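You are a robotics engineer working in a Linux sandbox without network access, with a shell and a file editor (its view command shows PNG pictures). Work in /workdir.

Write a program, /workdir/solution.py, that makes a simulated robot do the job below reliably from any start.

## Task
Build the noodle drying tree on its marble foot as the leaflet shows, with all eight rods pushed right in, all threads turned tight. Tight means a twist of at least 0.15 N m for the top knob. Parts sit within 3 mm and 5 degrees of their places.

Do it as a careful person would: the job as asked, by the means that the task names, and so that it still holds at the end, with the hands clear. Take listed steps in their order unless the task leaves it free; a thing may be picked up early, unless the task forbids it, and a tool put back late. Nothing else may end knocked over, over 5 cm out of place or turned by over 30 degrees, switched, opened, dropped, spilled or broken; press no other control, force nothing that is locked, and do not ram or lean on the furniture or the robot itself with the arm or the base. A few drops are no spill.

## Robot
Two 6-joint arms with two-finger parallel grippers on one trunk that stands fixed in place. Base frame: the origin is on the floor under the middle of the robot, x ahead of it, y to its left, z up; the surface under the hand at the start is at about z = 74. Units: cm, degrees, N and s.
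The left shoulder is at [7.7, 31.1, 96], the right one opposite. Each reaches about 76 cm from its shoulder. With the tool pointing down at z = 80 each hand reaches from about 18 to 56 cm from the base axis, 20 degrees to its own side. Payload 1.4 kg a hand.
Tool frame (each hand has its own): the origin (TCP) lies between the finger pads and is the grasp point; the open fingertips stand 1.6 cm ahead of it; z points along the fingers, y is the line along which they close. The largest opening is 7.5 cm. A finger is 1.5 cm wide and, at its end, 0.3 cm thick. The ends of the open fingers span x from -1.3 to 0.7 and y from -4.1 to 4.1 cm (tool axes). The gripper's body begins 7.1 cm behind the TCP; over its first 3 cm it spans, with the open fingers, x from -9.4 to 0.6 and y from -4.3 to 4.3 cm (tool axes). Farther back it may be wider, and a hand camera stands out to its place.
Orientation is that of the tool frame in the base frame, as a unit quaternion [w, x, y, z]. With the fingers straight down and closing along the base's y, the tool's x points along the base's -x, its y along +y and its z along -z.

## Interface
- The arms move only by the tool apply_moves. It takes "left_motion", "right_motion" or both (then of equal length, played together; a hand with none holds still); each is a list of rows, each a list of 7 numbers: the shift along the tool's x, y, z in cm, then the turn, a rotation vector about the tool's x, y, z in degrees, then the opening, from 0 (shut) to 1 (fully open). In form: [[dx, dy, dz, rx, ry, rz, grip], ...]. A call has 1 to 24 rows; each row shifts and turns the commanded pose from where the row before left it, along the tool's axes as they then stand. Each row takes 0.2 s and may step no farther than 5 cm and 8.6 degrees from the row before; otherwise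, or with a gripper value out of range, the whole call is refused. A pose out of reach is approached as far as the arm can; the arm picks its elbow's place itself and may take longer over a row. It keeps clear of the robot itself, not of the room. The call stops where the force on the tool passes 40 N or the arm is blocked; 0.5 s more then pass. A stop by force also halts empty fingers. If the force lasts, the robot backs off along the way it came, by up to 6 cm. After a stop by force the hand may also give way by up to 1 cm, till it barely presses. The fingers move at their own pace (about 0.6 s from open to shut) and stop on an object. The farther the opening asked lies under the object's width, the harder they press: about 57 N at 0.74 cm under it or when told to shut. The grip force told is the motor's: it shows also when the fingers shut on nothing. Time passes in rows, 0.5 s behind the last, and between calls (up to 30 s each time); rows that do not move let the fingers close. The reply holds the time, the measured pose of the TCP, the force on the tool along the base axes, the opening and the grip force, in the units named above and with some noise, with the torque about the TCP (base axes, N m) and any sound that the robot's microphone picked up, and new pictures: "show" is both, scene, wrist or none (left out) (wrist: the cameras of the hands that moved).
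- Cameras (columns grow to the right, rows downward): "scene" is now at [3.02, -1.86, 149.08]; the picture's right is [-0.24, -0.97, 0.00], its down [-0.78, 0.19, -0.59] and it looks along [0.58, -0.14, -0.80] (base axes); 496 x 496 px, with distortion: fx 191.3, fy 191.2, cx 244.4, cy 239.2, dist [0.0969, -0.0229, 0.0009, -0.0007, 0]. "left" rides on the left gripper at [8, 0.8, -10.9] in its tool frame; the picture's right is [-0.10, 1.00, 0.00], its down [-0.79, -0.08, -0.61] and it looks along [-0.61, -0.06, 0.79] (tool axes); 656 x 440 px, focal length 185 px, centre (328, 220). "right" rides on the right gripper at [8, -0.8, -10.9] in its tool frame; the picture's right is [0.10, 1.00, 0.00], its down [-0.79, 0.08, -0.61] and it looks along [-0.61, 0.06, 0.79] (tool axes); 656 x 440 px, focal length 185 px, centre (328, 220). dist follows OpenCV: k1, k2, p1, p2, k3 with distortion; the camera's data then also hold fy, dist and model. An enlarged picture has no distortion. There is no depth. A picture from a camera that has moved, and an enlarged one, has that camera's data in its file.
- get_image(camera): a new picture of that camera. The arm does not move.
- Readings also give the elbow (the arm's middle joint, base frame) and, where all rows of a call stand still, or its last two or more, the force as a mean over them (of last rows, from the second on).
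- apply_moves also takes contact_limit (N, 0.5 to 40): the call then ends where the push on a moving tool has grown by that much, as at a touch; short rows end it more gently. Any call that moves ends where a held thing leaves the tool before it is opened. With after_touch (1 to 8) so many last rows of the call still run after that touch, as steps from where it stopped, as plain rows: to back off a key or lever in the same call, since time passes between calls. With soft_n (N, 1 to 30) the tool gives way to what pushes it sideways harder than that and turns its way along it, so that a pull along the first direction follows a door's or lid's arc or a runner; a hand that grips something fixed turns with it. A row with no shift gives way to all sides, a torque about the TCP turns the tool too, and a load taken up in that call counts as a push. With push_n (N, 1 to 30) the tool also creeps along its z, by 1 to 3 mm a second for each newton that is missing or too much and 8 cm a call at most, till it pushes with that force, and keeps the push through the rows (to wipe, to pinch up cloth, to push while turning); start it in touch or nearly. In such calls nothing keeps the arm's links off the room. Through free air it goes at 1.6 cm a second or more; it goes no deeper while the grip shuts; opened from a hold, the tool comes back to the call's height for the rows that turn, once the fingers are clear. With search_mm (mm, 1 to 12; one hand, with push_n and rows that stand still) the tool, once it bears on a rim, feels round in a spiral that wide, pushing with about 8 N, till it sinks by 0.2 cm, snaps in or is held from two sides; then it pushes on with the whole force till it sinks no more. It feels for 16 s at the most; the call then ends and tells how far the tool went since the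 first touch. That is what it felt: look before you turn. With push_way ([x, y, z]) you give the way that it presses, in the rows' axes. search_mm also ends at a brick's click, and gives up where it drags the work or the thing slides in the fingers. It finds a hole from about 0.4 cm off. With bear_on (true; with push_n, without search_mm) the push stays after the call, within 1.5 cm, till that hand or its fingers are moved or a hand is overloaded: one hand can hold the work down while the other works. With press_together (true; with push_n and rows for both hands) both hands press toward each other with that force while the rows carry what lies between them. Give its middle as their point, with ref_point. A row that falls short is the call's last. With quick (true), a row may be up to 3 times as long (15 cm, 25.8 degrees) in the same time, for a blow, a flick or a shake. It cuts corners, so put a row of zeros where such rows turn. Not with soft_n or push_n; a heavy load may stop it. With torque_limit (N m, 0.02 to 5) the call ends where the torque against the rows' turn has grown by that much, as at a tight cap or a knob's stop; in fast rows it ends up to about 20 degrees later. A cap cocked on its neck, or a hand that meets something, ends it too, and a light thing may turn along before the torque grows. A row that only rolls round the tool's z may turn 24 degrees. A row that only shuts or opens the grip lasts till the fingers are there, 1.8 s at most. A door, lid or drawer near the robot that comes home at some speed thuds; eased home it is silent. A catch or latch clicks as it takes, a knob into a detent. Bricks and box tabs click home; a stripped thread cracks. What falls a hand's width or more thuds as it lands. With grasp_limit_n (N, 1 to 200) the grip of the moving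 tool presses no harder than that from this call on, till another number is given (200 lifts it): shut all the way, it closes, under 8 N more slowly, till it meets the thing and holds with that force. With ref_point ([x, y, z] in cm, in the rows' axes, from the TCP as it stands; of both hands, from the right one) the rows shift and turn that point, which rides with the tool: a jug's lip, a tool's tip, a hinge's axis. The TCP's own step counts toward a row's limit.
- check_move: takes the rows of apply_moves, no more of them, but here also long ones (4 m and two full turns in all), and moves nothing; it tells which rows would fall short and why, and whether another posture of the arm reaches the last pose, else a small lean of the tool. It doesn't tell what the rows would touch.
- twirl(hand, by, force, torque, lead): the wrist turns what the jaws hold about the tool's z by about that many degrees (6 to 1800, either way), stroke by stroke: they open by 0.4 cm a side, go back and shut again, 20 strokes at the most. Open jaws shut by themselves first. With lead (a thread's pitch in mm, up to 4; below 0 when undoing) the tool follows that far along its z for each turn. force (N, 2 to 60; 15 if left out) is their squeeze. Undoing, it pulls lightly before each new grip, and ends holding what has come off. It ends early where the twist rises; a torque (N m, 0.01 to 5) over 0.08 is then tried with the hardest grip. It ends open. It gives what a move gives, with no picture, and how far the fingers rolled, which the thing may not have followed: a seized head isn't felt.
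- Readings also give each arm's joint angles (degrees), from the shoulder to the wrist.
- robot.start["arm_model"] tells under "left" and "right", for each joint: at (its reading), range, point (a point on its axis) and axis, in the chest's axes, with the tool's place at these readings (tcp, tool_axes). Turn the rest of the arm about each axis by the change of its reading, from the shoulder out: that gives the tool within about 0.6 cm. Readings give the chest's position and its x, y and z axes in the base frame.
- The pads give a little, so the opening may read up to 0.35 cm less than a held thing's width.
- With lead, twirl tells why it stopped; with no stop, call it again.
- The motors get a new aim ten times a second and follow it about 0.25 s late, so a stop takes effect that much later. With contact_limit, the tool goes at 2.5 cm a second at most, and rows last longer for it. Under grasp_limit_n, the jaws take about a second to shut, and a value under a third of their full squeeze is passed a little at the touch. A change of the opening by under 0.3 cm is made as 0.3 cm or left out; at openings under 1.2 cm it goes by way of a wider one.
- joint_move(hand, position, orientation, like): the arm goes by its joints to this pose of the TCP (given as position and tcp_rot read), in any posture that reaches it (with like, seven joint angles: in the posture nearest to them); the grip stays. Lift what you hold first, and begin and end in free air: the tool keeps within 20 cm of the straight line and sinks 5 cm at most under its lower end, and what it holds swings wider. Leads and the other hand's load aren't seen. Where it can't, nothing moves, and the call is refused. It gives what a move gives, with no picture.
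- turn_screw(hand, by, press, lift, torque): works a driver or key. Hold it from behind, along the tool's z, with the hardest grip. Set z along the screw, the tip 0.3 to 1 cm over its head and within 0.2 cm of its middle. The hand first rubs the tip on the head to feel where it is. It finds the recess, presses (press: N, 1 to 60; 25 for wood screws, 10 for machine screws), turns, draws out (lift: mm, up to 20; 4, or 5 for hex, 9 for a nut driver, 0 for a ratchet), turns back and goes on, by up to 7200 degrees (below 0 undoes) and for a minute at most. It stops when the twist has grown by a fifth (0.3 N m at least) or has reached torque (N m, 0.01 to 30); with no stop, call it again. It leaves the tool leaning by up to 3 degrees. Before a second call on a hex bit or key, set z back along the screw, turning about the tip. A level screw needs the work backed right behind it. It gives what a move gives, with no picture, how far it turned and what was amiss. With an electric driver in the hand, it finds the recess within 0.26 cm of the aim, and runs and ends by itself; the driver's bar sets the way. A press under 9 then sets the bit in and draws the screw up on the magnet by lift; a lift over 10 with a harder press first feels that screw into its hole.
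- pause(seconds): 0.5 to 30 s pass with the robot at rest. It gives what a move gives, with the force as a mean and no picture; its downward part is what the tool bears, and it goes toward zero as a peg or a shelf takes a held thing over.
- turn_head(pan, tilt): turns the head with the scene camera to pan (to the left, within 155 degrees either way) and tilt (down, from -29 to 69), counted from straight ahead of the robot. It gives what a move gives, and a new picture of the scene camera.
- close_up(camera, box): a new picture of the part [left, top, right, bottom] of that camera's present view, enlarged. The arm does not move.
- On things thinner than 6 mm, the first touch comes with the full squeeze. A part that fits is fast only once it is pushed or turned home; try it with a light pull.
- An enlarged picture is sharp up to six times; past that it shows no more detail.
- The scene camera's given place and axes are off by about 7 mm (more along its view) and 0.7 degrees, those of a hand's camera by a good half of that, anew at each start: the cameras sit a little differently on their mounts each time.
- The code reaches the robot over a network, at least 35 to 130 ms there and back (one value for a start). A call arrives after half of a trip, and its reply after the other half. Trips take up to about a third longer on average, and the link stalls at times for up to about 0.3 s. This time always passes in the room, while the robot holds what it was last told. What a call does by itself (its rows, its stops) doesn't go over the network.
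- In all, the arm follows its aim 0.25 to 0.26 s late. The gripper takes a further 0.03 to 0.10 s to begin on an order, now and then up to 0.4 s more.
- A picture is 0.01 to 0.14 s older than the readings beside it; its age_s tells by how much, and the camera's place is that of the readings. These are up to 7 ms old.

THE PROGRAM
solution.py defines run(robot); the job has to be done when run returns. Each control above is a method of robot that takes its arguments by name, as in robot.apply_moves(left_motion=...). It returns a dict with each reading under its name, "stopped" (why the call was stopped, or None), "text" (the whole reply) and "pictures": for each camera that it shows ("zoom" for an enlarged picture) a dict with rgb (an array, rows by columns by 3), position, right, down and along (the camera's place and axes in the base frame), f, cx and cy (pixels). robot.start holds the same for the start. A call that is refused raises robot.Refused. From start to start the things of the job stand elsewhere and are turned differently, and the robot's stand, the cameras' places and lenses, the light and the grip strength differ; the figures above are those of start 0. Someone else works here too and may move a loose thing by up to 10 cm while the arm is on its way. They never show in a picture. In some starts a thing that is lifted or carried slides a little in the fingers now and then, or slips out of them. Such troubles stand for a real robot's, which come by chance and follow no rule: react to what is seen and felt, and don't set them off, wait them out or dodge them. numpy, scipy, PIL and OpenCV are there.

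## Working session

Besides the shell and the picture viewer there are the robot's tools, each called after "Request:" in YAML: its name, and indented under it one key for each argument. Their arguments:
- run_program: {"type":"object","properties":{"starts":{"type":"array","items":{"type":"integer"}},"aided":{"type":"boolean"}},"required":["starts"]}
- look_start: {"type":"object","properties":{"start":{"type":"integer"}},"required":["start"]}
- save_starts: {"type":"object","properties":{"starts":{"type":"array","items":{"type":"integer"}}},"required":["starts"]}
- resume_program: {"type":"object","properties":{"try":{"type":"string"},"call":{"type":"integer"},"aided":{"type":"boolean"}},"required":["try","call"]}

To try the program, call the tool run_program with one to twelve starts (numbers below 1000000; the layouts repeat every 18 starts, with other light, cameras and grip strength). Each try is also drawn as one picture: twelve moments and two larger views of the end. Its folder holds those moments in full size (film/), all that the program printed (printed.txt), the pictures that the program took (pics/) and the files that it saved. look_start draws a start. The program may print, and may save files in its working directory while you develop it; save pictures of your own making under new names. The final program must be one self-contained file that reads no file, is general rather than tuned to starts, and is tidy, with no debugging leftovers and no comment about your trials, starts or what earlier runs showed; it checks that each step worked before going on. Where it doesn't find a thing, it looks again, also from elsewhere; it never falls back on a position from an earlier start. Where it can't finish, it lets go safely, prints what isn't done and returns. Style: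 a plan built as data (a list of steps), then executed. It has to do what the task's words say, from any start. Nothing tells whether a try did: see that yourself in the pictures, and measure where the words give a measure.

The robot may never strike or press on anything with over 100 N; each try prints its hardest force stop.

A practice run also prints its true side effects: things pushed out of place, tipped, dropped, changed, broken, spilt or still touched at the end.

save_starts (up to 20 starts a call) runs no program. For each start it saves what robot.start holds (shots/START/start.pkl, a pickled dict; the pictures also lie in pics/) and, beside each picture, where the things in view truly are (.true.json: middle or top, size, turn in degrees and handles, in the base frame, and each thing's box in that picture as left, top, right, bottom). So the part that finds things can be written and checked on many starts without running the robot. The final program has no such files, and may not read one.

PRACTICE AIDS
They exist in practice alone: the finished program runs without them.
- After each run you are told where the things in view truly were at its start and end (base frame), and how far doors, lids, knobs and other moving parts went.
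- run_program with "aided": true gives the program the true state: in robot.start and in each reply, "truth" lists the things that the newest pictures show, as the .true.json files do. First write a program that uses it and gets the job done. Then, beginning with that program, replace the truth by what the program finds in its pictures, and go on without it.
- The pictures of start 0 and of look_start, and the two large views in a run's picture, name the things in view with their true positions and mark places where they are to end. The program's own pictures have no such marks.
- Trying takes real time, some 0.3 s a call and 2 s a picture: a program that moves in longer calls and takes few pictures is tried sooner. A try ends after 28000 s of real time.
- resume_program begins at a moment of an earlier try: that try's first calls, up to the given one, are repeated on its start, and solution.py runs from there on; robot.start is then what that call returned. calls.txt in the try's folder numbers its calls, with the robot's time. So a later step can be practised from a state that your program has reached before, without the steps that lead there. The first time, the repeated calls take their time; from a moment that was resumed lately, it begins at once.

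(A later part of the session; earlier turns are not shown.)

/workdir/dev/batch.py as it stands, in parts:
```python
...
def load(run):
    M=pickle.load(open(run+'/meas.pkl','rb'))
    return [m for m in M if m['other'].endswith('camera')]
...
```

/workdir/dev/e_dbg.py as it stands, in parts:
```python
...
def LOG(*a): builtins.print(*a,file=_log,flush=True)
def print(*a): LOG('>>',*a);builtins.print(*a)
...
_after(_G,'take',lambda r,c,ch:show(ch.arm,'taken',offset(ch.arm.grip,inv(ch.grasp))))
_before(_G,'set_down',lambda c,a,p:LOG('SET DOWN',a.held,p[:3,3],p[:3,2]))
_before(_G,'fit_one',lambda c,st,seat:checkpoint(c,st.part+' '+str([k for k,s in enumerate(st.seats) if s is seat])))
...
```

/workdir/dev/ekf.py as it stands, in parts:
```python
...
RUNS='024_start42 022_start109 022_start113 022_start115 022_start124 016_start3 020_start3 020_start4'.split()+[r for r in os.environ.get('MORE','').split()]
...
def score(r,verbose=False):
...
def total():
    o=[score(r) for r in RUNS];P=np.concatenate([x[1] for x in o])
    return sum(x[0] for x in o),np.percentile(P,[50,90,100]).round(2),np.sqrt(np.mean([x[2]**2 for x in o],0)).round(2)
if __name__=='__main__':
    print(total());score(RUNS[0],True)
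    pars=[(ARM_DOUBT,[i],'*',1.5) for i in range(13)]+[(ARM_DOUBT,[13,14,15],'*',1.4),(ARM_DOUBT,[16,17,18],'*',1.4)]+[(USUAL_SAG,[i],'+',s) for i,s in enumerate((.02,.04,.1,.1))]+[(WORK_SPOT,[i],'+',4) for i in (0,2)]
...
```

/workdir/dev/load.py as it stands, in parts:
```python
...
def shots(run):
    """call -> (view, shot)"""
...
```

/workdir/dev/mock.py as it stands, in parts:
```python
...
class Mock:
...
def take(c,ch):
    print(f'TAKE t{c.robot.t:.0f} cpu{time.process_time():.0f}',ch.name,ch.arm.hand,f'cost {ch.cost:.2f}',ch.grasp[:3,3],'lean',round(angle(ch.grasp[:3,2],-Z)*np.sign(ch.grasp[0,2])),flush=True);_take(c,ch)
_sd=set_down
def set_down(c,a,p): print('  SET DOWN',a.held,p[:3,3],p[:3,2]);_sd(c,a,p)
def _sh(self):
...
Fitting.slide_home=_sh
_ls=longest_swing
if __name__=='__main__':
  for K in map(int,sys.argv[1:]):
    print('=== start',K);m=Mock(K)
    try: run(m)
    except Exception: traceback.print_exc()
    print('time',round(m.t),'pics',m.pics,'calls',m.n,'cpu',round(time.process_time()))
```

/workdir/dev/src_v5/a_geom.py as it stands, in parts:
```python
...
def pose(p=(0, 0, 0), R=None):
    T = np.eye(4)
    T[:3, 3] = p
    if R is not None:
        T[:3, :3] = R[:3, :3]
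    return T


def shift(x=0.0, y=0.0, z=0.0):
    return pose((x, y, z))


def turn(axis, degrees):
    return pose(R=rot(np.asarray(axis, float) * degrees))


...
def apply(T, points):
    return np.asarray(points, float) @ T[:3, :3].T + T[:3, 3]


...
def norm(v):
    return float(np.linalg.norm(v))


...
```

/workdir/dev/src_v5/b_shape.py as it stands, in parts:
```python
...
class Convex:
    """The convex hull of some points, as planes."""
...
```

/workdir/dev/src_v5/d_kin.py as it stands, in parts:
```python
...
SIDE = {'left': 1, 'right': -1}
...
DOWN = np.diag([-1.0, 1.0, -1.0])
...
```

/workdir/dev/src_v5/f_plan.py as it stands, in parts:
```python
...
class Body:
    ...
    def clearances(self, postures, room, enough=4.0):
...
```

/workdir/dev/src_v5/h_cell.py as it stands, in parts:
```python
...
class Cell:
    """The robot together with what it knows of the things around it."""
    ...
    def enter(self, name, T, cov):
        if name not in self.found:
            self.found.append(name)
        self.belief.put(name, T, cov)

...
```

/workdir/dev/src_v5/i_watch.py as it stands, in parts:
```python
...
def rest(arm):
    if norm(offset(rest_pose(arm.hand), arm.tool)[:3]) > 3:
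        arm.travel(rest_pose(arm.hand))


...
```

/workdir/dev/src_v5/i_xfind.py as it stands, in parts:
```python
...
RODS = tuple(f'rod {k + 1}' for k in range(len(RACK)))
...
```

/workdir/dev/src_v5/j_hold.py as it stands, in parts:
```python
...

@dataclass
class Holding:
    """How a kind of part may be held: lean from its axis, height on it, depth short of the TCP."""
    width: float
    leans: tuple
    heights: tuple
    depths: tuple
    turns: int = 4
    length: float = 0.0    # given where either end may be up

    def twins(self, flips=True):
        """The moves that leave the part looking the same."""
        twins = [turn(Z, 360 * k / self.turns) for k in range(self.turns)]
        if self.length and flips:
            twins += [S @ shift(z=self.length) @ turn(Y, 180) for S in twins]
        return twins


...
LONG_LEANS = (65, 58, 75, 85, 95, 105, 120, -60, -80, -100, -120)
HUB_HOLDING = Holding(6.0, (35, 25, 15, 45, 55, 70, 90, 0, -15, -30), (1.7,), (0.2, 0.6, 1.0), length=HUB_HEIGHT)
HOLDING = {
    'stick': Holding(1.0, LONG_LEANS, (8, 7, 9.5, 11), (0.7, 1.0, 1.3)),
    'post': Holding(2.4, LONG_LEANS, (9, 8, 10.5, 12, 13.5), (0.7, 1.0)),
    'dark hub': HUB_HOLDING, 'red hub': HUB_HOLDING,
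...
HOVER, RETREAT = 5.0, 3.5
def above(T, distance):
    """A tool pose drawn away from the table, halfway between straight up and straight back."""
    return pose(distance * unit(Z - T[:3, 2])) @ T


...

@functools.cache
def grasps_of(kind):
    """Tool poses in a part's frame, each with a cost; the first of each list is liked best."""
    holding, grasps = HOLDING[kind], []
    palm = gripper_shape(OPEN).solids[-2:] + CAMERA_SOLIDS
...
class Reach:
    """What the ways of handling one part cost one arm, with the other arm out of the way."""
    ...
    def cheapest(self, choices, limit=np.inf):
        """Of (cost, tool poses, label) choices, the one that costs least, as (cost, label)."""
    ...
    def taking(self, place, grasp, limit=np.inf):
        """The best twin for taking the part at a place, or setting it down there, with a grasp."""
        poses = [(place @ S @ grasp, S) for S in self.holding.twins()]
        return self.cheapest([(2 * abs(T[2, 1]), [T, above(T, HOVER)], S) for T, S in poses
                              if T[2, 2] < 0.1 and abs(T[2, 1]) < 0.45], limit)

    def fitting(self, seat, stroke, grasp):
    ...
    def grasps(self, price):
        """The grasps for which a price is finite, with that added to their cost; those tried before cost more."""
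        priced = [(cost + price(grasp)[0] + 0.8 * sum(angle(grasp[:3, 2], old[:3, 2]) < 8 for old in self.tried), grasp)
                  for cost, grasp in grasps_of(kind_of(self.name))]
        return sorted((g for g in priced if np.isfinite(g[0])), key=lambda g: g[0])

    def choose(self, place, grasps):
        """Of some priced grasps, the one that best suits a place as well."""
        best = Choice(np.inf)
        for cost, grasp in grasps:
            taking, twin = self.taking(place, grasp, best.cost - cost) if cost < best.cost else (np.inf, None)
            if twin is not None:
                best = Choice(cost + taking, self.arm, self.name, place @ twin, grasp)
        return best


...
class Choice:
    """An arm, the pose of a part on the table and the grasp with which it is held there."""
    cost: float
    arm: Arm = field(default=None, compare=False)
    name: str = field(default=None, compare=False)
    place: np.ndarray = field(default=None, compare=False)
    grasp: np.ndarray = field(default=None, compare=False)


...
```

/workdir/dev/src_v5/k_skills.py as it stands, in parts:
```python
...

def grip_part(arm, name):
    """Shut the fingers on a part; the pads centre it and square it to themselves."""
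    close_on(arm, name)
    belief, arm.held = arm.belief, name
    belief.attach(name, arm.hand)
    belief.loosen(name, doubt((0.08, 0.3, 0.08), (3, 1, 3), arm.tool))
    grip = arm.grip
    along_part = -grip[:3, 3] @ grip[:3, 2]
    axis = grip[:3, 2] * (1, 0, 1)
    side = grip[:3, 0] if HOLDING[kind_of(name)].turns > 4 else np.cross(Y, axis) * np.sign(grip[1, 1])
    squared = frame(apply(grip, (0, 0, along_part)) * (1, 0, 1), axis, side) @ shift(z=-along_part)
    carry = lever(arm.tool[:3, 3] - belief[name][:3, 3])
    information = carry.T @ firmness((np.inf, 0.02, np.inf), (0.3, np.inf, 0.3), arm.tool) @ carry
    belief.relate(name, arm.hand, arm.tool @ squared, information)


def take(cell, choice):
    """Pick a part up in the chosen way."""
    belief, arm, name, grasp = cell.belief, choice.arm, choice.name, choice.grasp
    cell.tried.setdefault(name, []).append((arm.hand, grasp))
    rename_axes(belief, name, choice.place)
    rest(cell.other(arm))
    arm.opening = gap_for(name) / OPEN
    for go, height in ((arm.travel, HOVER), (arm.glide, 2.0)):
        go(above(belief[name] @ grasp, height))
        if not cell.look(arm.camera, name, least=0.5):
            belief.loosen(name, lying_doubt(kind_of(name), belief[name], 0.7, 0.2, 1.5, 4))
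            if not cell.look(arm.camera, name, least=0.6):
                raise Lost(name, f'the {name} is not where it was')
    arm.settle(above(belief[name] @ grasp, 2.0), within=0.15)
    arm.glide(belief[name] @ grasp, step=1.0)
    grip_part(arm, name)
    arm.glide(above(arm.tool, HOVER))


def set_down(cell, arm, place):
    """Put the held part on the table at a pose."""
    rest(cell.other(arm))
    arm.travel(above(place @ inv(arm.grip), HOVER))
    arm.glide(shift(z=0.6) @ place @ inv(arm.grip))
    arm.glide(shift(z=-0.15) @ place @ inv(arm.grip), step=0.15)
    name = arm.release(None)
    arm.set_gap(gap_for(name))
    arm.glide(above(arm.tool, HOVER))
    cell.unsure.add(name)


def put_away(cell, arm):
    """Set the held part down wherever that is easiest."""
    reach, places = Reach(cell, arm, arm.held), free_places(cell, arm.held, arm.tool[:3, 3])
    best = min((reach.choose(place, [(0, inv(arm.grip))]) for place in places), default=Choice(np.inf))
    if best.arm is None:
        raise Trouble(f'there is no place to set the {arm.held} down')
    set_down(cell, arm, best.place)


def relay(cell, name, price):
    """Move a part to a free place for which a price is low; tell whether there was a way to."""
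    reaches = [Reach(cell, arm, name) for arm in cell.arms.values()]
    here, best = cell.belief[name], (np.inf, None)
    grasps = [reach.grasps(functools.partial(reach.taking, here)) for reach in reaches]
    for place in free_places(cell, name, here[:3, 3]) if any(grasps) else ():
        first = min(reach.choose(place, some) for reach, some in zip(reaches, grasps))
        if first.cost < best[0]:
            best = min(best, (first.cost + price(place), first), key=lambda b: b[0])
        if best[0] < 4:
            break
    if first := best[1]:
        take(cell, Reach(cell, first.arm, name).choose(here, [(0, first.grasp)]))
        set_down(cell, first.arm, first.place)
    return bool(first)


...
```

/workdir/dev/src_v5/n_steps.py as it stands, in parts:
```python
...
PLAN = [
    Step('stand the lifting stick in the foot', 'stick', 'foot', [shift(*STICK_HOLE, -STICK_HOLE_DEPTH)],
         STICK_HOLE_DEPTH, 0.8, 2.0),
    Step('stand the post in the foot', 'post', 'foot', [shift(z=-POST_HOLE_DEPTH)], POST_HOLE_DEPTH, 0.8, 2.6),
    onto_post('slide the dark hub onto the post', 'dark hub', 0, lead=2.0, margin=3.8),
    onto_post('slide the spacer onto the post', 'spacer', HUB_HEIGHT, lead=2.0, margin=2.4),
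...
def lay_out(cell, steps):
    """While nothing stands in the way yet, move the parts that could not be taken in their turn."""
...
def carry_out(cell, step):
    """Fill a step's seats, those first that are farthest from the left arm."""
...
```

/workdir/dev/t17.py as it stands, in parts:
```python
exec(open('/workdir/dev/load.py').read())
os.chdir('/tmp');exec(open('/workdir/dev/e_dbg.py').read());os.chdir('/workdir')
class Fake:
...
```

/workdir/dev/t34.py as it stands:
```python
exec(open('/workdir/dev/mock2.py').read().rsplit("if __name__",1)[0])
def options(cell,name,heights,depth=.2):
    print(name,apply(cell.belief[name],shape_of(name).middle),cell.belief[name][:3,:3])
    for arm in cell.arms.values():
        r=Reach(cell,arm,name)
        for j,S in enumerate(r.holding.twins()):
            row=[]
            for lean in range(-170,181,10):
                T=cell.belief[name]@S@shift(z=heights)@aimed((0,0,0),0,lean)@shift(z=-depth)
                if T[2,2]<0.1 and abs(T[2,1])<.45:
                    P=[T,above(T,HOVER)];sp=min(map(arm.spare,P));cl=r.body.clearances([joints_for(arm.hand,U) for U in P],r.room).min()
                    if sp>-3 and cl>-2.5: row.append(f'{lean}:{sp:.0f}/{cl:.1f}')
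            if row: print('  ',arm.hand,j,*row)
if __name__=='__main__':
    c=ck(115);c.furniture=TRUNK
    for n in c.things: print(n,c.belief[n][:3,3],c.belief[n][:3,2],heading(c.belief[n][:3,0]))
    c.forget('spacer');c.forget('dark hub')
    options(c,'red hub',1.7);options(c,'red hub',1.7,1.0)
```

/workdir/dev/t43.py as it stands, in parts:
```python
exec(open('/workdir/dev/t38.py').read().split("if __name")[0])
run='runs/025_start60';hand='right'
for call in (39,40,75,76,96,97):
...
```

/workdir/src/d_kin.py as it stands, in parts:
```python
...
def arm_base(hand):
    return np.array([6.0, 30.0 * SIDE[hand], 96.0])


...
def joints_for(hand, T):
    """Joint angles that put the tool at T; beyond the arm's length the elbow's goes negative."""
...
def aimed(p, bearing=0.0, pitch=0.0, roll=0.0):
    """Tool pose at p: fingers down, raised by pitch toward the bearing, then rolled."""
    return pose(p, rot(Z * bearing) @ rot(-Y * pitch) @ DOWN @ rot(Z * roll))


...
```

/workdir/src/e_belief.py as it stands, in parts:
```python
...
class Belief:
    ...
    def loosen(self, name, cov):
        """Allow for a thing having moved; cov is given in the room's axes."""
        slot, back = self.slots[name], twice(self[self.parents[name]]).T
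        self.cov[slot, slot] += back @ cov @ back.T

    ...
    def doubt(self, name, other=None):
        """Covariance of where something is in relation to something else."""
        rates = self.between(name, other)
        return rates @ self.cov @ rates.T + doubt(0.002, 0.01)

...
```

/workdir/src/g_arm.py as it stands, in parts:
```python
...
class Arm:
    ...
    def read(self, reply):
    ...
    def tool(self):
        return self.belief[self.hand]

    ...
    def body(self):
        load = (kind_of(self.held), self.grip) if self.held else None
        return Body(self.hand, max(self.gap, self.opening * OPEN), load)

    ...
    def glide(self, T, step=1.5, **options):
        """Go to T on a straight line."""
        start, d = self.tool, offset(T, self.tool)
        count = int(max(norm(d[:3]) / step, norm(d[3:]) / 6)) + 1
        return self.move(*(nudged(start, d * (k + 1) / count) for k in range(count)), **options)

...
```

```bash
cd /workdir && cat > dev/t44.py <<'E'
import os;os.environ['MORE']='025_start60'
exec(open('/workdir/dev/ekf.py').read().split("if __name__=='__main__':\n    print(total())")[0])
import io,contextlib
for r in RUNS:
    f=io.StringIO()
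    with contextlib.redirect_stdout(f): score(r,True)
    print(r,f.getvalue().split('\n')[-2].replace('] [',']\n      ['))
E
OMP_NUM_THREADS=1 python3 dev/t44.py; python3 - <<'E'
import json
for k in range(18):
    t={x['name']:x for x in json.load(open(f'/workdir/shots/{k}/pics/000_scene.true.json'))['things']}
    print(k,*[(n.split()[-1][:4],[round(v) for v in t[n]['centre'][:2]],round(t[n].get('turn',t[n].get('yaw',0)))) for n in ('marble foot','noodle post','lifting stick','dark hub','red hub','hub spacer','top knob','rod board') if n in t])
E
```

```text
024_start42    foot err [-0.03 -0.19  0.06]
      [ 0.09 -0.08 -0.21  0.11  1.42 -2.11  0.02  0.05  0.33  0.85  0.06 -0.65  0.23]
      [-0.62 -0.98  1.44 -6.72 -1.41  4.44  0.05 -0.08  0.22  1.54 -2.23 -0.4   0.51]
022_start109    foot err [-0.06 -0.13 -0.  ]
      [ 0.03  0.43  0.26  1.67  0.38 -2.99  0.04  0.11  0.36  1.    1.28 -0.35  0.51]
      [ 0.94 -0.62  0.38  1.28  2.34 -1.63  0.04  0.13  0.32  0.38  1.07  0.17  0.23]
022_start113    foot err [ 0.03 -0.02  0.03]
      [-0.8  -0.13 -0.02  0.47 -1.77  2.56  0.03  0.14  0.37  0.72  0.57  0.22  0.24]
      [-0.27  0.27 -0.04 -4.22  0.12  2.69  0.02  0.11  0.34  0.84 -1.28 -0.1   0.7 ]
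022_start115    foot err [-0.04  0.14  0.02]
      [ 0.39 -0.28  0.17  2.55  1.21  1.47  0.01  0.15  0.37  0.6   1.57  0.04  0.12]
      [-0.72  0.17  0.11 -0.21 -1.66 -3.31  0.01  0.06  0.42  0.58  0.11  0.23  0.31]
022_start124    foot err [-0.21  0.06  0.03]
      [-0.17 -0.31 -0.34  0.05 -1.03  1.83  0.05  0.07  0.37  0.68  0.05  0.3   0.14]
      [ 0.35 -0.25 -0.23 -2.04  1.78  2.83  0.03  0.07  0.48  0.12 -0.88  0.12  0.22]
016_start3    foot err [-0.03  0.1  -0.02]
      [ 0.04 -0.15  0.22 -2.52 -0.05  0.14 -0.    0.12  0.3   0.82 -0.56  0.09  0.34]
      [ 0.93 -0.29 -0.17  2.88  2.84 -2.43  0.01  0.    0.27  0.8   1.03  0.42 -0.13]
020_start3    foot err [ 0.2  -0.03 -0.01]
      [-0.41 -0.08 -0.11 -2.52 -0.15  0.33  0.02  0.12  0.34  0.82 -0.72 -0.22  0.28]
      [ 0.18 -0.36  0.02  2.11  3.3  -3.76  0.01  0.1   0.35  0.66  1.13  1.05  0.31]
020_start4    foot err [ 0.03 -0.14  0.02]
      [ 0.07 -0.17 -0.07  0.79  1.71 -4.29  0.02  0.18  0.43  0.86  0.85 -0.8   0.27]
      [ 0.04 -0.05  0.25  2.2   0.87  0.28  0.03  0.16  0.35  0.64  1.57  0.13  0.2 ]
025_start60    foot err [-0.07 -0.04  0.07]
      [ 0.12 -0.22 -0.29 -0.1   1.48 -2.13  0.02  0.14  0.39  0.57  0.08 -0.59  0.23]
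      [-0.32 -1.31  0.06 -7.05 -1.52  4.58  0.07  0.18  0.15  0.97 -2.32 -0.57  0.53]
0 ('foot', [49, -7], -95) ('post', [53, -35], -95) ('stic', [48, -34], 142) ('hub', [36, -29], 134) ('hub', [31, -39], -179) ('spac', [34, -48], -55) ('knob', [48, -46], -169)
1 ('foot', [46, -11], -122) ('post', [49, -40], -97) ('stic', [44, -38], -148) ('hub', [29, -29], 10) ('hub', [34, -50], -39) ('spac', [36, -31], -139) ('knob', [40, -64], 138) ('boar', [40, 14], -96)
2 ('foot', [41, 5], -51) ('post', [46, -24], -93) ('stic', [40, -24], -134) ('hub', [26, -14], 43) ('hub', [34, -23], 13) ('spac', [42, -39], -21) ('knob', [32, -38], -110) ('boar', [35, 29], -91)
3 ('foot', [40, -8], -67) ('post', [43, -38], -82) ('stic', [38, -38], -87) ('hub', [23, -29], -11) ('hub', [24, -41], -51) ('spac', [34, -42], 158) ('knob', [28, -54], 46)
4 ('foot', [45, 6], 116) ('post', [51, -25], -91) ('stic', [45, -24], -108) ('hub', [35, -13], 167) ('hub', [28, -27], 49) ('spac', [24, -18], 109) ('knob', [42, -42], 21)
5 ('foot', [39, 11], -78) ('post', [44, -21], -92) ('stic', [38, -19], -82) ('hub', [25, -5], 169) ('hub', [22, -15], 155) ('spac', [21, -30], -95) ('knob', [27, -32], 177) ('boar', [33, 35], -80)
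6 ('foot', [48, 0], -88) ('post', [56, -28], -84) ('stic', [50, -28], -73) ('hub', [37, -16], 28) ('hub', [36, -36], 83) ('spac', [50, -40], -116) ('knob', [35, -44], -172) ('boar', [45, 26], -83)
7 ('foot', [38, -8], -68) ('post', [45, -35], -95) ('stic', [39, -33], -110) ('hub', [31, -25], -90) ('hub', [21, -21], -60) ('spac', [24, -30], -161) ('knob', [31, -38], -118) ('boar', [35, 19], -89)
8 ('foot', [48, -3], -78) ('post', [55, -38], -99) ('stic', [50, -36], -134) ('hub', [33, -25], 96) ('hub', [30, -42], -51) ('spac', [29, -34], 4) ('knob', [48, -49], 152) ('boar', [44, 24], -77)
9 ('foot', [48, -10], -94) ('post', [54, -40], -106) ('stic', [48, -38], -163) ('hub', [38, -28], 159) ('hub', [42, -43], 96) ('spac', [28, -56], 100) ('knob', [46, -54], -178)
10 ('foot', [30, -8], -12) ('post', [45, -39], -104) ('stic', [40, -38], -159) ('hub', [31, -30], -144) ('hub', [29, -41], 104) ('spac', [21, -25], -129) ('knob', [39, -48], -98) ('boar', [34, 16], -86)
11 ('foot', [48, -10], -120) ('post', [53, -38], -112) ('stic', [48, -37], 145) ('hub', [39, -54], -153) ('hub', [42, -39], 74) ('spac', [33, -44], -60) ('knob', [48, -49], -59)
12 ('foot', [45, -1], -68) ('post', [54, -30], -103) ('stic', [48, -28], -130) ('hub', [35, -19], -84) ('hub', [46, -17], -7) ('spac', [48, -39], -132) ('knob', [38, -54], -177)
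13 ('foot', [38, 2], -31) ('post', [44, -28], -93) ('stic', [38, -27], -117) ('hub', [26, -14], 157) ('hub', [20, -29], 171) ('spac', [30, -24], 175) ('knob', [38, -39], -142) ('boar', [35, 30], -99)
14 ('foot', [49, 2], -72) ('post', [55, -29], -100) ('stic', [49, -28], -168) ('hub', [42, -24], -120) ('hub', [30, -25], 152) ('spac', [34, -38], -30) ('knob', [50, -44], -74) ('boar', [44, 26], -106)
15 ('foot', [45, -1], -84) ('post', [50, -29], -86) ('stic', [45, -28], -80) ('hub', [32, -16], -105) ('hub', [27, -35], 21) ('spac', [43, -46], 70) ('knob', [31, -42], -76) ('boar', [40, 24], -87)
16 ('foot', [38, -8], -73) ('post', [43, -38], -96) ('stic', [38, -36], -107) ('hub', [27, -30], 4) ('hub', [20, -38], -18) ('spac', [18, -24], -17) ('knob', [28, -38], 146) ('boar', [35, 20], -91)
17 ('foot', [45, -10], -98) ('post', [49, -40], -94) ('stic', [43, -39], -139) ('hub', [34, -29], 13) ('hub', [25, -41], -101) ('spac', [33, -50], 65) ('knob', [44, -51], 154) ('boar', [38, 15], -90)
```

```bash
cd /workdir && cat dev/t27.py | cut -c1-240; cat dev/t36.py | cut -c1-240; cat dev/sv.py | cut -c1-200; ls /tmp/*.pkl dev/*.pkl 2>/dev/null
```

```text
exec(open('/workdir/dev/mock.py').read().rsplit("if __name__",1)[0])
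def restore(path,k):
    m=Mock(k);st=pickle.load(open(path,'rb'));c=Cell.__new__(Cell);vars(c).update(st['cell']);c.robot=m;c.table=Convex(st['table'])
    c.tried={};c.belief=Belief();new=c.belief;c.belief=Belief();vars(c.belief).update(st['belief'])
    if len(c.belief.values['left'])==16:
        old=c.belief;c.belief=new;new.head=old.head;new.motors=old.motors
        for n in c.found: new.put(n,old.values[n],doubt(.1,.3),old.parents[n])
    c.arms={h:Arm(c,h) for h in SIDE}
    for h,a in c.arms.items(): vars(a).update(st['arms'][h]);m.T[h]=a.command=a.reading
    return c
def explain(cell,name,step,seat=0):
  seat=cell.belief[step.base]@step.seats[seat];print('seat',seat[:3,3],'yaw',heading(seat[:3,0]),'part',cell.belief[name][:3,3],cell.belief[name][:3,2])
  for arm in cell.arms.values():
    r=Reach(cell,arm,name)
    print(arm.hand,len(grasps_of(name)),len(r.grasps(functools.partial(r.fitting,seat,step.stroke))),len(r.grasps(functools.partial(r.taking,cell.belief[name]))))
    seen=set()
    for c,g in grasps_of(name):
        lean=round(angle(g[:3,2],-Z)*np.sign(g[0,2]))
        if lean in seen: continue
        seen.add(lean)
        f=lambda T:(round(arm.spare(T)),round(r.body.clearance(joints_for(arm.hand,T),r.room),1))
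        print('  ',lean,'fit',[f(seat@S@g) for S in r.holding.twins(False)][:4],'take',[f(T) for T in [cell.belief[name]@S@g for S in r.holding.twins()] if T[2,2]<0.1 and abs(T[2,1])<.45])
if __name__=='__main__':
  explain(restore('runs/020_start3/ck_62.pkl',3),'stick',PLAN[0])
  explain(restore('runs/020_start4/ck_52.pkl',4),'stick',PLAN[0])
exec(open('/workdir/dev/t34.py').read().rsplit("if __name__",1)[0])
c=ck(115);c.furniture=TRUNK
def costs(c,x,y,yaw):
    c.found=[];c.enter('foot',pose((x,y,77.2),rot(Z*yaw)),doubt(.1,.1));out=[];n=0
    for st in PLAN:
        def distance(seat): return norm(apply(c.belief[st.base] @ seat, 10 * Z) - arm_base('left'))
        for seat in sorted(st.seats,key=distance,reverse=True):
            name=st.part if st.part!='rod' else RODS[n];n+=st.part=='rod'
            best=[]
            for arm in c.arms.values():
                r=Reach(c,arm,name);g=r.grasps(functools.partial(r.fitting,c.belief[st.base]@seat,st.stroke))
                best.append(g[0][0] if g else np.inf)
            out.append(best)
            c.enter(name,seat,doubt(.1,.1));c.belief.parents[name]=st.base
    return np.array(out)
if __name__=='__main__':
  for y in map(int,sys.argv[1:]):
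    for x in range(22,60,5):
      for yaw in (-100,-70):
        o=costs(c,x,y,yaw).min(axis=1);print(x,y,yaw,' '.join('  X' if np.isinf(v) else f'{v:3.1f}' for v in o),flush=True)
exec(open('/workdir/dev/load.py').read())
def plan_view(views, low, high, scale=12.0):
    eye = views[0].camera[:3, 3]
    size = np.round((np.array(high) - low) * scale).astype(int)[::-1]
    picture = {'rgb': np.zeros((size[1], size[0], 3), np.uint8), 'f': scale * (eye[2] - 75),
               'cx': (high[1] - eye[1]) * scale, 'cy': (high[0] - eye[0]) * scale}
    plan = View(picture, frame(eye, -Z, -Y), views[0].name)
    rays = plan.ray(np.stack(np.meshgrid(*map(np.arange, size)), axis=-1).astype(float))
    for view in views:
        pixels = view.project(eye + 100 * rays)
        seen = view.inside(pixels)
        plan.rgb[seen] = cv2.remap(view.rgb, pixels.astype(np.float32), None, cv2.INTER_CUBIC)[seen]
    return plan
def survey(k,run='015'):
    d=glob.glob(f'/workdir/runs/{run}_start{k}')[0]
    vs=[loadview(f) for f in sorted(glob.glob(d+'/pics/*zoom.png'))]
    sc=[v for v in vs if v.size[0]==v.size[1]];hd=[v for v in vs if v.size[0]!=v.size[1]]
    return plan_view(sc,(14,-76),(80,58)),hd,json.load(open(f'/workdir/shots/{k%18}/pics/000_scene.true.json'))['things']
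KS=(0,1,4,5,7,8,10,16)
if __name__=='__main__':
    P=[survey(k) for k in KS]
    sheet([p[0].rgb for p in P[:2]],'/tmp/a.png',1,1)
    sheet([p[0].rgb for p in P[2:]],'/tmp/b.png',2,.55)
/tmp/footviews.pkl
/tmp/footviews2.pkl
/tmp/sv0.pkl
```

```bash
cd /workdir && python3 - <<'E'
p='/workdir/src/j_hold.py';s=open(p).read()
s=s.replace('''    length: float = 0.0    # given where either end may be up
''','''    length: float = 0.0    # given where either end may be up
    skews: tuple = (0,)    # degrees by which the fingers may be askew of its faces as they shut
''')
s=s.replace("(8, 7, 9.5, 11), (0.7, 1.0, 1.3)),","(8, 7, 9.5, 11), (0.7, 1.0, 1.3), skews=SKEWS),")
s=s.replace("(9, 8, 10.5, 12, 13.5), (0.7, 1.0)),","(9, 8, 10.5, 12, 13.5), (0.7, 1.0, 1.3), skews=SKEWS),")
s=s.replace("HUB_HOLDING =","SKEWS = (0, -7, 7, -13, 13)\nHUB_HOLDING =",1)
s=s.replace('''        """The best twin for taking the part at a place, or setting it down there, with a grasp."""
        poses = [(place @ S @ grasp, S) for S in self.holding.twins()]
        return self.cheapest([(2 * abs(T[2, 1]), [T, above(T, HOVER)], S) for T, S in poses
                              if T[2, 2] < 0.1 and abs(T[2, 1]) < 0.45], limit)
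''','''        """The best twin and skew for taking the part at a place, or setting it down there, with a grasp."""
        ways = itertools.product(self.holding.twins(), self.holding.skews)
        poses = [(place @ S @ turn(Z, skew) @ grasp, S, skew) for S, skew in ways]
        return self.cheapest([(2 * abs(T[2, 1]) + abs(skew) / 20, [T, above(T, HOVER)], (S, skew))
                              for T, S, skew in poses if T[2, 2] < 0.1 and abs(T[2, 1]) < 0.45], limit)
''')
s=s.replace('''            taking, twin = self.taking(place, grasp, best.cost - cost) if cost < best.cost else (np.inf, None)
            if twin is not None:
                best = Choice(cost + taking, self.arm, self.name, place @ twin, grasp)
''','''            taking, way = self.taking(place, grasp, best.cost - cost) if cost < best.cost else (np.inf, None)
            if way:
                best = Choice(cost + taking, self.arm, self.name, place @ way[0], way[1], grasp)
''')
s=s.replace('''    """An arm, the pose of a part on the table and the grasp with which it is held there."""''','''    """An arm, the pose of a part on the table, and the skew and grasp with which it is held there."""''')
s=s.replace('''    grasp: np.ndarray = field(default=None, compare=False)
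''','''    skew: float = field(default=0.0, compare=False)
    grasp: np.ndarray = field(default=None, compare=False)
''')
s=s.replace('''    def twins(self, flips=True):
        """The moves that leave the part looking the same."""
''','''    @functools.cache
    def twins(self, flips=True):
        """The moves that leave the part looking the same."""
''').replace("@dataclass\nclass Holding","@dataclass(frozen=True)\nclass Holding")
open(p,'w').write(s)
p='/workdir/src/k_skills.py';s=open(p).read()
s=s.replace("belief, arm, name, grasp = cell.belief, choice.arm, choice.name, choice.grasp","belief, arm, name, grasp = cell.belief, choice.arm, choice.name, turn(Z, choice.skew) @ choice.grasp")
s=s.replace('''    grip_part(arm, name)
    arm.glide(above(arm.tool, HOVER))
''','''    grip_part(arm, name)
    belief.loosen(name, doubt(0, (0, 0, 0.6 * choice.skew), belief[name]))
    arm.glide(above(arm.tool, HOVER))
''')
s=s.replace('''def set_down(cell, arm, place):
    """Put the held part on the table at a pose."""
''','''def set_down(cell, choice):
    """Put the held part on the table in the chosen way."""
    arm, place = choice.arm, choice.place @ turn(Z, choice.skew)
''')
s=s.replace("set_down(cell, arm, best.place)","set_down(cell, best)").replace("set_down(cell, first.arm, first.place)","set_down(cell, first)")
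open(p,'w').write(s)
p='/workdir/dev/e_dbg.py';s=open(p).read()
s=s.replace("lambda c,a,p:LOG('SET DOWN',a.held,p[:3,3],p[:3,2])","lambda c,ch:LOG('SET DOWN',ch.name,ch.place[:3,3],ch.place[:3,2],ch.skew)")
s=s.replace("ch.grasp[:3,3],'lean'","ch.grasp[:3,3],'skew',ch.skew,'lean'")
open(p,'w').write(s)
p='/workdir/dev/mock.py';s=open(p).read()
s=s.replace("def set_down(c,a,p): print('  SET DOWN',a.held,p[:3,3],p[:3,2]);_sd(c,a,p)","def set_down(c,ch): print('  SET DOWN',ch.name,ch.place[:3,3],ch.place[:3,2],ch.skew);_sd(c,ch)")
s=s.replace("ch.grasp[:3,3],'lean'","ch.grasp[:3,3],'skew',ch.skew,'lean'")
s=s.replace("_ls=longest_swing\n","""_ls=longest_swing
_ue=usual_errors
def usual_errors(hand):
    m,C=_ue(hand)
    for i,v in zip((3,4,5),map(float,os.environ.get('ERR_'+hand[0].upper(),'0,0,0').split(','))): m=m+C[:,i]/C[i,i]*v
    return m,C
""")
open(p,'w').write(s)
E
cat > dev/mock3.py <<'E'
"""mock from the true layout: mock3.py K [K..]; env ERR_L / ERR_R = wrist offsets"""
exec(open('/workdir/dev/mock.py').read().rsplit("if __name__",1)[0])
N={'foot':'marble foot','post':'noodle post','stick':'lifting stick','spacer':'hub spacer','knob':'top knob'}
def seen(run,call):
    S=[s for s in pickle.load(open(run+'/shots.pkl','rb')) if s['call']<=call];return S[-1]['poses']
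def world(K,P):
    m=Mock(K);c=Cell(m);c.table=Convex(np.array([(x,y,z) for x in (10,95) for y in (-75,70) for z in (0,150)]))
    for n,T in P.items():
        if n not in SIDE: c.enter(n,T,doubt(.1,.3))
    for a in c.arms.values(): a.glide(shift(z=max(0, 96 - a.tool[2, 3])) @ a.tool);rest(a)
    return c
def play(cell,steps=PLAN):
    try:
        lay_out(cell,PLAN[:6]);print('laid out')
        for st in steps: carry_out(cell,st)
        print('ALL DONE')
    except Trouble as t: print('STOPPED',t)
    except Exception: traceback.print_exc()
    m=cell.robot;print('time',round(m.t),'pics',m.pics,'calls',m.n,'cpu',round(time.process_time()))
if __name__=='__main__':
    run=sys.argv[1];K=int(run.split('start')[1]);play(world(K,seen(run,int(sys.argv[2]))))
E
export OMP_NUM_THREADS=1; (ERR_R=-7,-1.5,4.6 python3 dev/mock3.py runs/025_start60 39 > /tmp/a.txt 2>&1 &  ERR_R=7,1.5,-4.6 ERR_L=6,0,0 python3 dev/mock3.py runs/025_start60 39 > /tmp/b.txt 2>&1; wait); cat /tmp/a.txt /tmp/b.txt
```

```text
Traceback (most recent call last):
  File "/workdir/dev/mock3.py", line 21, in <module>
    run=sys.argv[1];K=int(run.split('start')[1]);play(world(K,seen(run,int(sys.argv[2]))))
                                                              ~~~~^^^^^^^^^^^^^^^^^^^^^^
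  File "/workdir/dev/mock3.py", line 5, in seen
    S=[s for s in pickle.load(open(run+'/shots.pkl','rb')) if s['call']<=call];return S[-1]['poses']
                                                              ^^^^^^^^^^^^^^^
TypeError: '<=' not supported between instances of 'NoneType' and 'int'
Traceback (most recent call last):
  File "/workdir/dev/mock3.py", line 21, in <module>
    run=sys.argv[1];K=int(run.split('start')[1]);play(world(K,seen(run,int(sys.argv[2]))))
                                                              ~~~~^^^^^^^^^^^^^^^^^^^^^^
  File "/workdir/dev/mock3.py", line 5, in seen
    S=[s for s in pickle.load(open(run+'/shots.pkl','rb')) if s['call']<=call];return S[-1]['poses']
                                                              ^^^^^^^^^^^^^^^
TypeError: '<=' not supported between instances of 'NoneType' and 'int'
```

```bash
cd /workdir && sed -i "s/if s\['call'\]<=call/if (s['call'] or 0)<=call/" dev/mock3.py; export OMP_NUM_THREADS=1; (ERR_R=-7,-1.5,4.6 python3 dev/mock3.py runs/025_start60 39 > /tmp/a.txt 2>&1 &  ERR_R=7,1.5,-4.6 ERR_L=6,0,0 python3 dev/mock3.py runs/025_start60 39 > /tmp/b.txt 2>&1; wait); cat /tmp/a.txt /tmp/b.txt
```

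```text
Traceback (most recent call last):
  File "/workdir/dev/mock3.py", line 14, in play
    lay_out(cell,PLAN[:6]);print('laid out')
    ~~~~~~~^^^^^^^^^^^^^^^
  File "/workdir/src/n_steps.py", line 76, in lay_out
    persist(cell, lambda: way_to_take(cell, step.part, lambda: seat, step.stroke, built))
    ~~~~~~~^^^^^^^^^^^^^^^^^^^^^^^^^^^^^^^^^^^^^^^^^^^^^^^^^^^^^^^^^^^^^^^^^^^^^^^^^^^^^^
  File "/workdir/src/n_steps.py", line 48, in persist
    return action()
  File "/workdir/src/n_steps.py", line 76, in <lambda>
    persist(cell, lambda: way_to_take(cell, step.part, lambda: seat, step.stroke, built))
                          ~~~~~~~~~~~^^^^^^^^^^^^^^^^^^^^^^^^^^^^^^^^^^^^^^^^^^^^^^^^^^^
  File "/workdir/src/k_skills.py", line 129, in way_to_take
    names = loose_parts(cell, kind)
  File "/workdir/src/k_skills.py", line 122, in loose_parts
    find(cell, names[0])
    ~~~~^^^^^^^^^^^^^^^^
  File "/workdir/src/i_xfind.py", line 123, in find
    if spot(cell, scene_from_above(cell), name) and inspect(cell, name):
                  ~~~~~~~~~~~~~~~~^^^^^^
  File "<string>", line 32, in _sfa
  File "<string>", line 15, in stored
IndexError: list index out of range
time 7 pics 0 calls 4 cpu 1
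Traceback (most recent call last):
  File "/workdir/dev/mock3.py", line 14, in play
    lay_out(cell,PLAN[:6]);print('laid out')
    ~~~~~~~^^^^^^^^^^^^^^^
  File "/workdir/src/n_steps.py", line 76, in lay_out
    persist(cell, lambda: way_to_take(cell, step.part, lambda: seat, step.stroke, built))
    ~~~~~~~^^^^^^^^^^^^^^^^^^^^^^^^^^^^^^^^^^^^^^^^^^^^^^^^^^^^^^^^^^^^^^^^^^^^^^^^^^^^^^
  File "/workdir/src/n_steps.py", line 48, in persist
    return action()
  File "/workdir/src/n_steps.py", line 76, in <lambda>
    persist(cell, lambda: way_to_take(cell, step.part, lambda: seat, step.stroke, built))
                          ~~~~~~~~~~~^^^^^^^^^^^^^^^^^^^^^^^^^^^^^^^^^^^^^^^^^^^^^^^^^^^
  File "/workdir/src/k_skills.py", line 129, in way_to_take
    names = loose_parts(cell, kind)
  File "/workdir/src/k_skills.py", line 122, in loose_parts
    find(cell, names[0])
    ~~~~^^^^^^^^^^^^^^^^
  File "/workdir/src/i_xfind.py", line 123, in find
    if spot(cell, scene_from_above(cell), name) and inspect(cell, name):
                  ~~~~~~~~~~~~~~~~^^^^^^
  File "<string>", line 32, in _sfa
  File "<string>", line 15, in stored
IndexError: list index out of range
time 7 pics 0 calls 4 cpu 1
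```

```bash
cd /workdir && sed -i "s/if (s\['call'\] or 0)<=call/if (s['call'] or 1e9)<=call/" dev/mock3.py; export OMP_NUM_THREADS=1; (ERR_R=-7,-1.5,4.6 python3 dev/mock3.py runs/025_start60 39 > /tmp/a.txt 2>&1 &  ERR_R=7,1.5,-4.6 ERR_L=6,0,0 python3 dev/mock3.py runs/025_start60 39 > /tmp/b.txt 2>&1; wait); cat /tmp/a.txt /tmp/b.txt
```

```text
laid out
TAKE t7 cpu4 stick right cost 2.04 [-1.256  0.     8.336] skew 0 lean 75
TAKE t35 cpu6 post right cost 5.20 [-1.295  0.    10.613] skew 7 lean 85
TAKE t70 cpu8 dark hub left cost 1.98 [-0.819  0.     2.274] skew 0 lean 55
TAKE t103 cpu10 spacer right cost 1.97 [-0.707  0.     2.707] skew 0 lean 45
TAKE t140 cpu12 red hub right cost 2.46 [-0.707  0.     2.407] skew 0 lean 45
TAKE t173 cpu16 knob right cost 1.36 [-0.566  0.     2.666] skew 0 lean 45
TAKE t358 cpu21 rod 5 left cost 1.37 [-1.207  0.     7.176] skew 0 lean 105
TAKE t388 cpu23 rod 4 left cost 1.19 [-1.25  0.    7.5 ] skew 0 lean 90
TAKE t424 cpu27 rod 3 left cost 0.86 [-1.207  0.     7.824] skew 0 lean 75
TAKE t462 cpu31 rod 1 left cost 1.60 [-1.207  0.     9.824] skew 0 lean 75
STOPPED the rod 2 lies where it cannot be taken
time 499 pics 83 calls 221 cpu 46
laid out
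TAKE t7 cpu4 stick right cost 1.45 [-1.256  0.     8.336] skew 0 lean 75
TAKE t35 cpu6 post right cost 4.20 [-1.256  0.    13.836] skew 0 lean 75
TAKE t71 cpu8 dark hub left cost 1.98 [-0.819  0.     2.274] skew 0 lean 55
TAKE t104 cpu10 spacer right cost 1.29 [-0.707  0.     2.707] skew 0 lean 45
TAKE t137 cpu11 red hub right cost 2.02 [-0.574  0.     2.519] skew 0 lean 35
TAKE t173 cpu16 knob right cost 1.14 [-0.566  0.     2.666] skew 0 lean 45
TAKE t363 cpu20 rod 5 left cost 1.37 [-1.207  0.     7.176] skew 0 lean 105
TAKE t393 cpu23 rod 4 left cost 1.33 [-1.25  0.    7.5 ] skew 0 lean 90
TAKE t430 cpu28 rod 3 left cost 1.27 [-1.207  0.     7.824] skew 0 lean 75
TAKE t469 cpu32 rod 7 left cost 1.89 [1.083 0.    8.125] skew 0 lean -60
TAKE t505 cpu34 rod 1 right cost 4.15 [-1.104  0.     5.413] skew 0 lean 118
TAKE t540 cpu37 rod 6 left cost 0.75 [-1.207  0.     7.824] skew 0 lean 75
TAKE t575 cpu40 rod 2 left cost 0.67 [-1.207  0.     7.824] skew 0 lean 75
TAKE t612 cpu42 rod 8 left cost 2.30 [1.083 0.    8.125] skew 0 lean -60
ALL DONE
time 644 pics 115 calls 299 cpu 44
```

```bash
cd /workdir && cat > dev/t45.py <<'E'
exec(open('/workdir/dev/mock3.py').read().rsplit("if __name__",1)[0])
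def built(c,upto):
    n=0
    for st in PLAN:
        def distance(seat): return norm(apply(c.belief[st.base] @ seat, 10 * Z) - arm_base('left'))
        for seat in sorted(st.seats,key=distance,reverse=True):
            if upto==0: return st,seat
            upto-=1
            name=st.part if st.part!='rod' else RODS[n];n+=st.part=='rod'
            c.enter(name,seat,doubt(.1,.1));c.belief.parents[name]=st.base
if __name__=='__main__':
  c=world(60,seen('runs/025_start60',39));st,seat=built(c,10);seat=c.belief[st.base]@seat;print(seat[:3,3],seat[:3,2])
  for arm in c.arms.values():
    r=Reach(c,arm,'rod 8');g=r.grasps(functools.partial(r.fitting,seat,st.stroke));print(arm.hand,[(round(a,1),b[:3,3].round(1)) for a,b in g])
    for lean in (30,45,60,75,90,105,118,130,145,-45,-60,-75,-95,-110,-125):
      for h in (5,7.5,11):
        grasp=shift(z=h)@aimed((0,0,0),0,lean)@shift(z=-.7);o=[]
        for k,S in enumerate(r.holding.twins(False)):
            P=[seat@shift(z=st.stroke+2.5)@S@grasp,seat@S@grasp,seat@S@grasp@shift(z=-RETREAT)]
            sp=min(map(arm.spare,P))
            if sp>0: o.append((k*15,round(sp),round(float(r.body.clearances([joints_for(arm.hand,T) for T in P],r.room).min()),1)))
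        o=[x for x in o if x[2]>0.2]
        if o: print('  ',lean,h,o)
E
ERR_R=-7,-1.5,4.6 OMP_NUM_THREADS=1 python3 dev/t45.py
```

```text
[48.424 -0.985 97.352] [ 0.739 -0.674 -0.002]
left []
   130 5 [(105, 5, 0.9), (210, 0, 0.6), (225, 7, 0.9), (240, 13, 0.9), (255, 16, 0.9)]
right [(np.float64(0.2), array([-0.7,  0. ,  7.7])), (np.float64(0.3), array([-0.7,  0. ,  7.5])), (np.float64(0.4), array([-0.7,  0. ,  6.2])), (np.float64(0.5), array([-0.7,  0. ,  9.7])), (np.float64(0.5), array([-1.2,  0. ,  7.8])), (np.float64(0.5), array([-0.7,  0. ,  6. ])), (np.float64(0.6), array([-0.7,  0. ,  7.3])), (np.float64(0.6), array([-1.2,  0. ,  7.5])), (np.float64(0.6), array([-0.7,  0. ,  9.5])), (np.float64(0.7), array([-1.2,  0. ,  6.3])), (np.float64(0.7), array([-0.7,  0. ,  5.8])), (np.float64(0.8), array([-1.2,  0. ,  9.8])), (np.float64(0.8), array([-1.2,  0. ,  6. ])), (np.float64(0.8), array([-1.2,  0. ,  7.2])), (np.float64(0.8), array([-0.7,  0. ,  9.3])), (np.float64(0.9), array([-1.2,  0. ,  9.5])), (np.float64(1.0), array([-1.2,  0. ,  5.7])), (np.float64(1.1), array([-1.2,  0. ,  9.2])), (np.float64(1.1), array([-0.6,  0. ,  5.7])), (np.float64(1.3), array([-1.1,  0. ,  6.9])), (np.float64(1.3), array([-0.6,  0. ,  7.2])), (np.float64(1.3), array([-1.1,  0. ,  5.4])), (np.float64(1.4), array([0.7, 0. , 7.4])), (np.float64(1.4), array([-0.6,  0. ,  7.8])), (np.float64(1.5), array([-0.6,  0. ,  6.4])), (np.float64(1.6), array([-0.6,  0. ,  9.2])), (np.float64(1.6), array([-1.1,  0. ,  8.9])), (np.float64(1.6), array([1.2, 0. , 7.4])), (np.float64(1.7), array([0.7, 0. , 9.4])), (np.float64(1.8), array([-1.1,  0. ,  8.1])), (np.float64(1.8), array([0.7, 0. , 7.7])), (np.float64(1.8), array([-1.1,  0. ,  6.6])), (np.float64(1.9), array([0.7, 0. , 6.2])), (np.float64(1.9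), array([1.2, 0. , 9.4])), (np.float64(2.0), array([1.2, 0. , 5.9])), (np.float64(2.0), array([0.7, 0. , 5.9])), (np.float64(2.1), array([1.2, 0. , 7.8])), (np.float64(2.2), array([1.2, 0. , 6.3])), (np.float64(2.2), array([0.7, 0. , 9.7])), (np.float64(2.5), array([1.2, 0. , 9.8])), (np.float64(3.0), array([0.6, 0. , 6.4])), (np.float64(3.1), array([0.6, 0. , 7.8])), (np.float64(3.4), array([1.1, 0. , 6.6])), (np.float64(3.5), array([1.1, 0. , 8.1])), (np.float64(3.7), array([0.6, 0. , 9.8])), (np.float64(4.2), array([ 1.1,  0. , 10.1]))]
   60 5 [(255, 9, 2.7), (270, 6, 1.2)]
   60 7.5 [(255, 8, 3.1), (270, 4, 2.6)]
   60 11 [(270, 1, 3.3)]
   75 5 [(240, 20, 4.0), (255, 25, 2.6), (270, 22, 1.2)]
   75 7.5 [(240, 15, 4.0), (255, 22, 2.8), (270, 20, 1.2)]
   75 11 [(240, 3, 4.0), (255, 19, 3.6), (270, 17, 3.3)]
   90 5 [(225, 18, 4.0), (240, 30, 3.8), (255, 37, 2.6), (270, 16, 1.2)]
   90 7.5 [(225, 14, 4.0), (240, 27, 4.0), (255, 34, 2.6), (270, 18, 1.2)]
   90 11 [(225, 3, 4.0), (240, 22, 4.0), (255, 30, 3.2), (270, 21, 1.2)]
   105 5 [(210, 9, 2.8), (225, 26, 2.9), (240, 36, 2.7), (255, 35, 2.6), (270, 12, 1.2)]
   105 7.5 [(210, 2, 3.5), (225, 23, 4.0), (240, 34, 3.7), (255, 36, 2.5), (270, 14, 1.2)]
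   105 11 [(225, 19, 3.9), (240, 30, 3.8), (255, 36, 2.9), (270, 16, 1.2)]
   118 5 [(210, 17, 1.7), (225, 30, 1.9), (240, 37, 2.1), (255, 33, 2.1), (270, 11, 1.2)]
   118 7.5 [(210, 14, 1.0), (225, 28, 1.4), (240, 37, 1.5), (255, 34, 1.5), (270, 12, 1.2)]
   118 11 [(210, 8, 1.4), (225, 25, 1.7), (240, 34, 1.5), (255, 35, 1.5), (270, 14, 1.2)]
   130 5 [(210, 21, 0.6), (225, 32, 0.9), (240, 34, 0.9), (255, 31, 0.9), (270, 11, 1.1)]
   -60 5 [(75, 2, 2.7), (90, 10, 1.2)]
   -60 7.5 [(90, 7, 1.2)]
   -60 11 [(90, 3, 1.2)]
   -75 5 [(60, 3, 2.7), (75, 12, 2.4), (90, 13, 1.2)]
   -75 7.5 [(60, 1, 4.0), (75, 10, 2.8), (90, 15, 1.2)]
   -75 11 [(75, 8, 2.9), (90, 18, 1.2)]
   -95 5 [(60, 11, 0.4)]
   -95 7.5 [(30, 3, 1.7), (45, 5, 2.2), (60, 10, 2.7), (75, 16, 2.5), (90, 12, 1.2)]
   -95 11 [(45, 2, 2.1), (60, 7, 2.5), (75, 15, 2.4), (90, 14, 1.2)]
   -110 7.5 [(90, 12, 0.4)]
   -110 11 [(75, 17, 0.3), (90, 14, 0.3)]
```

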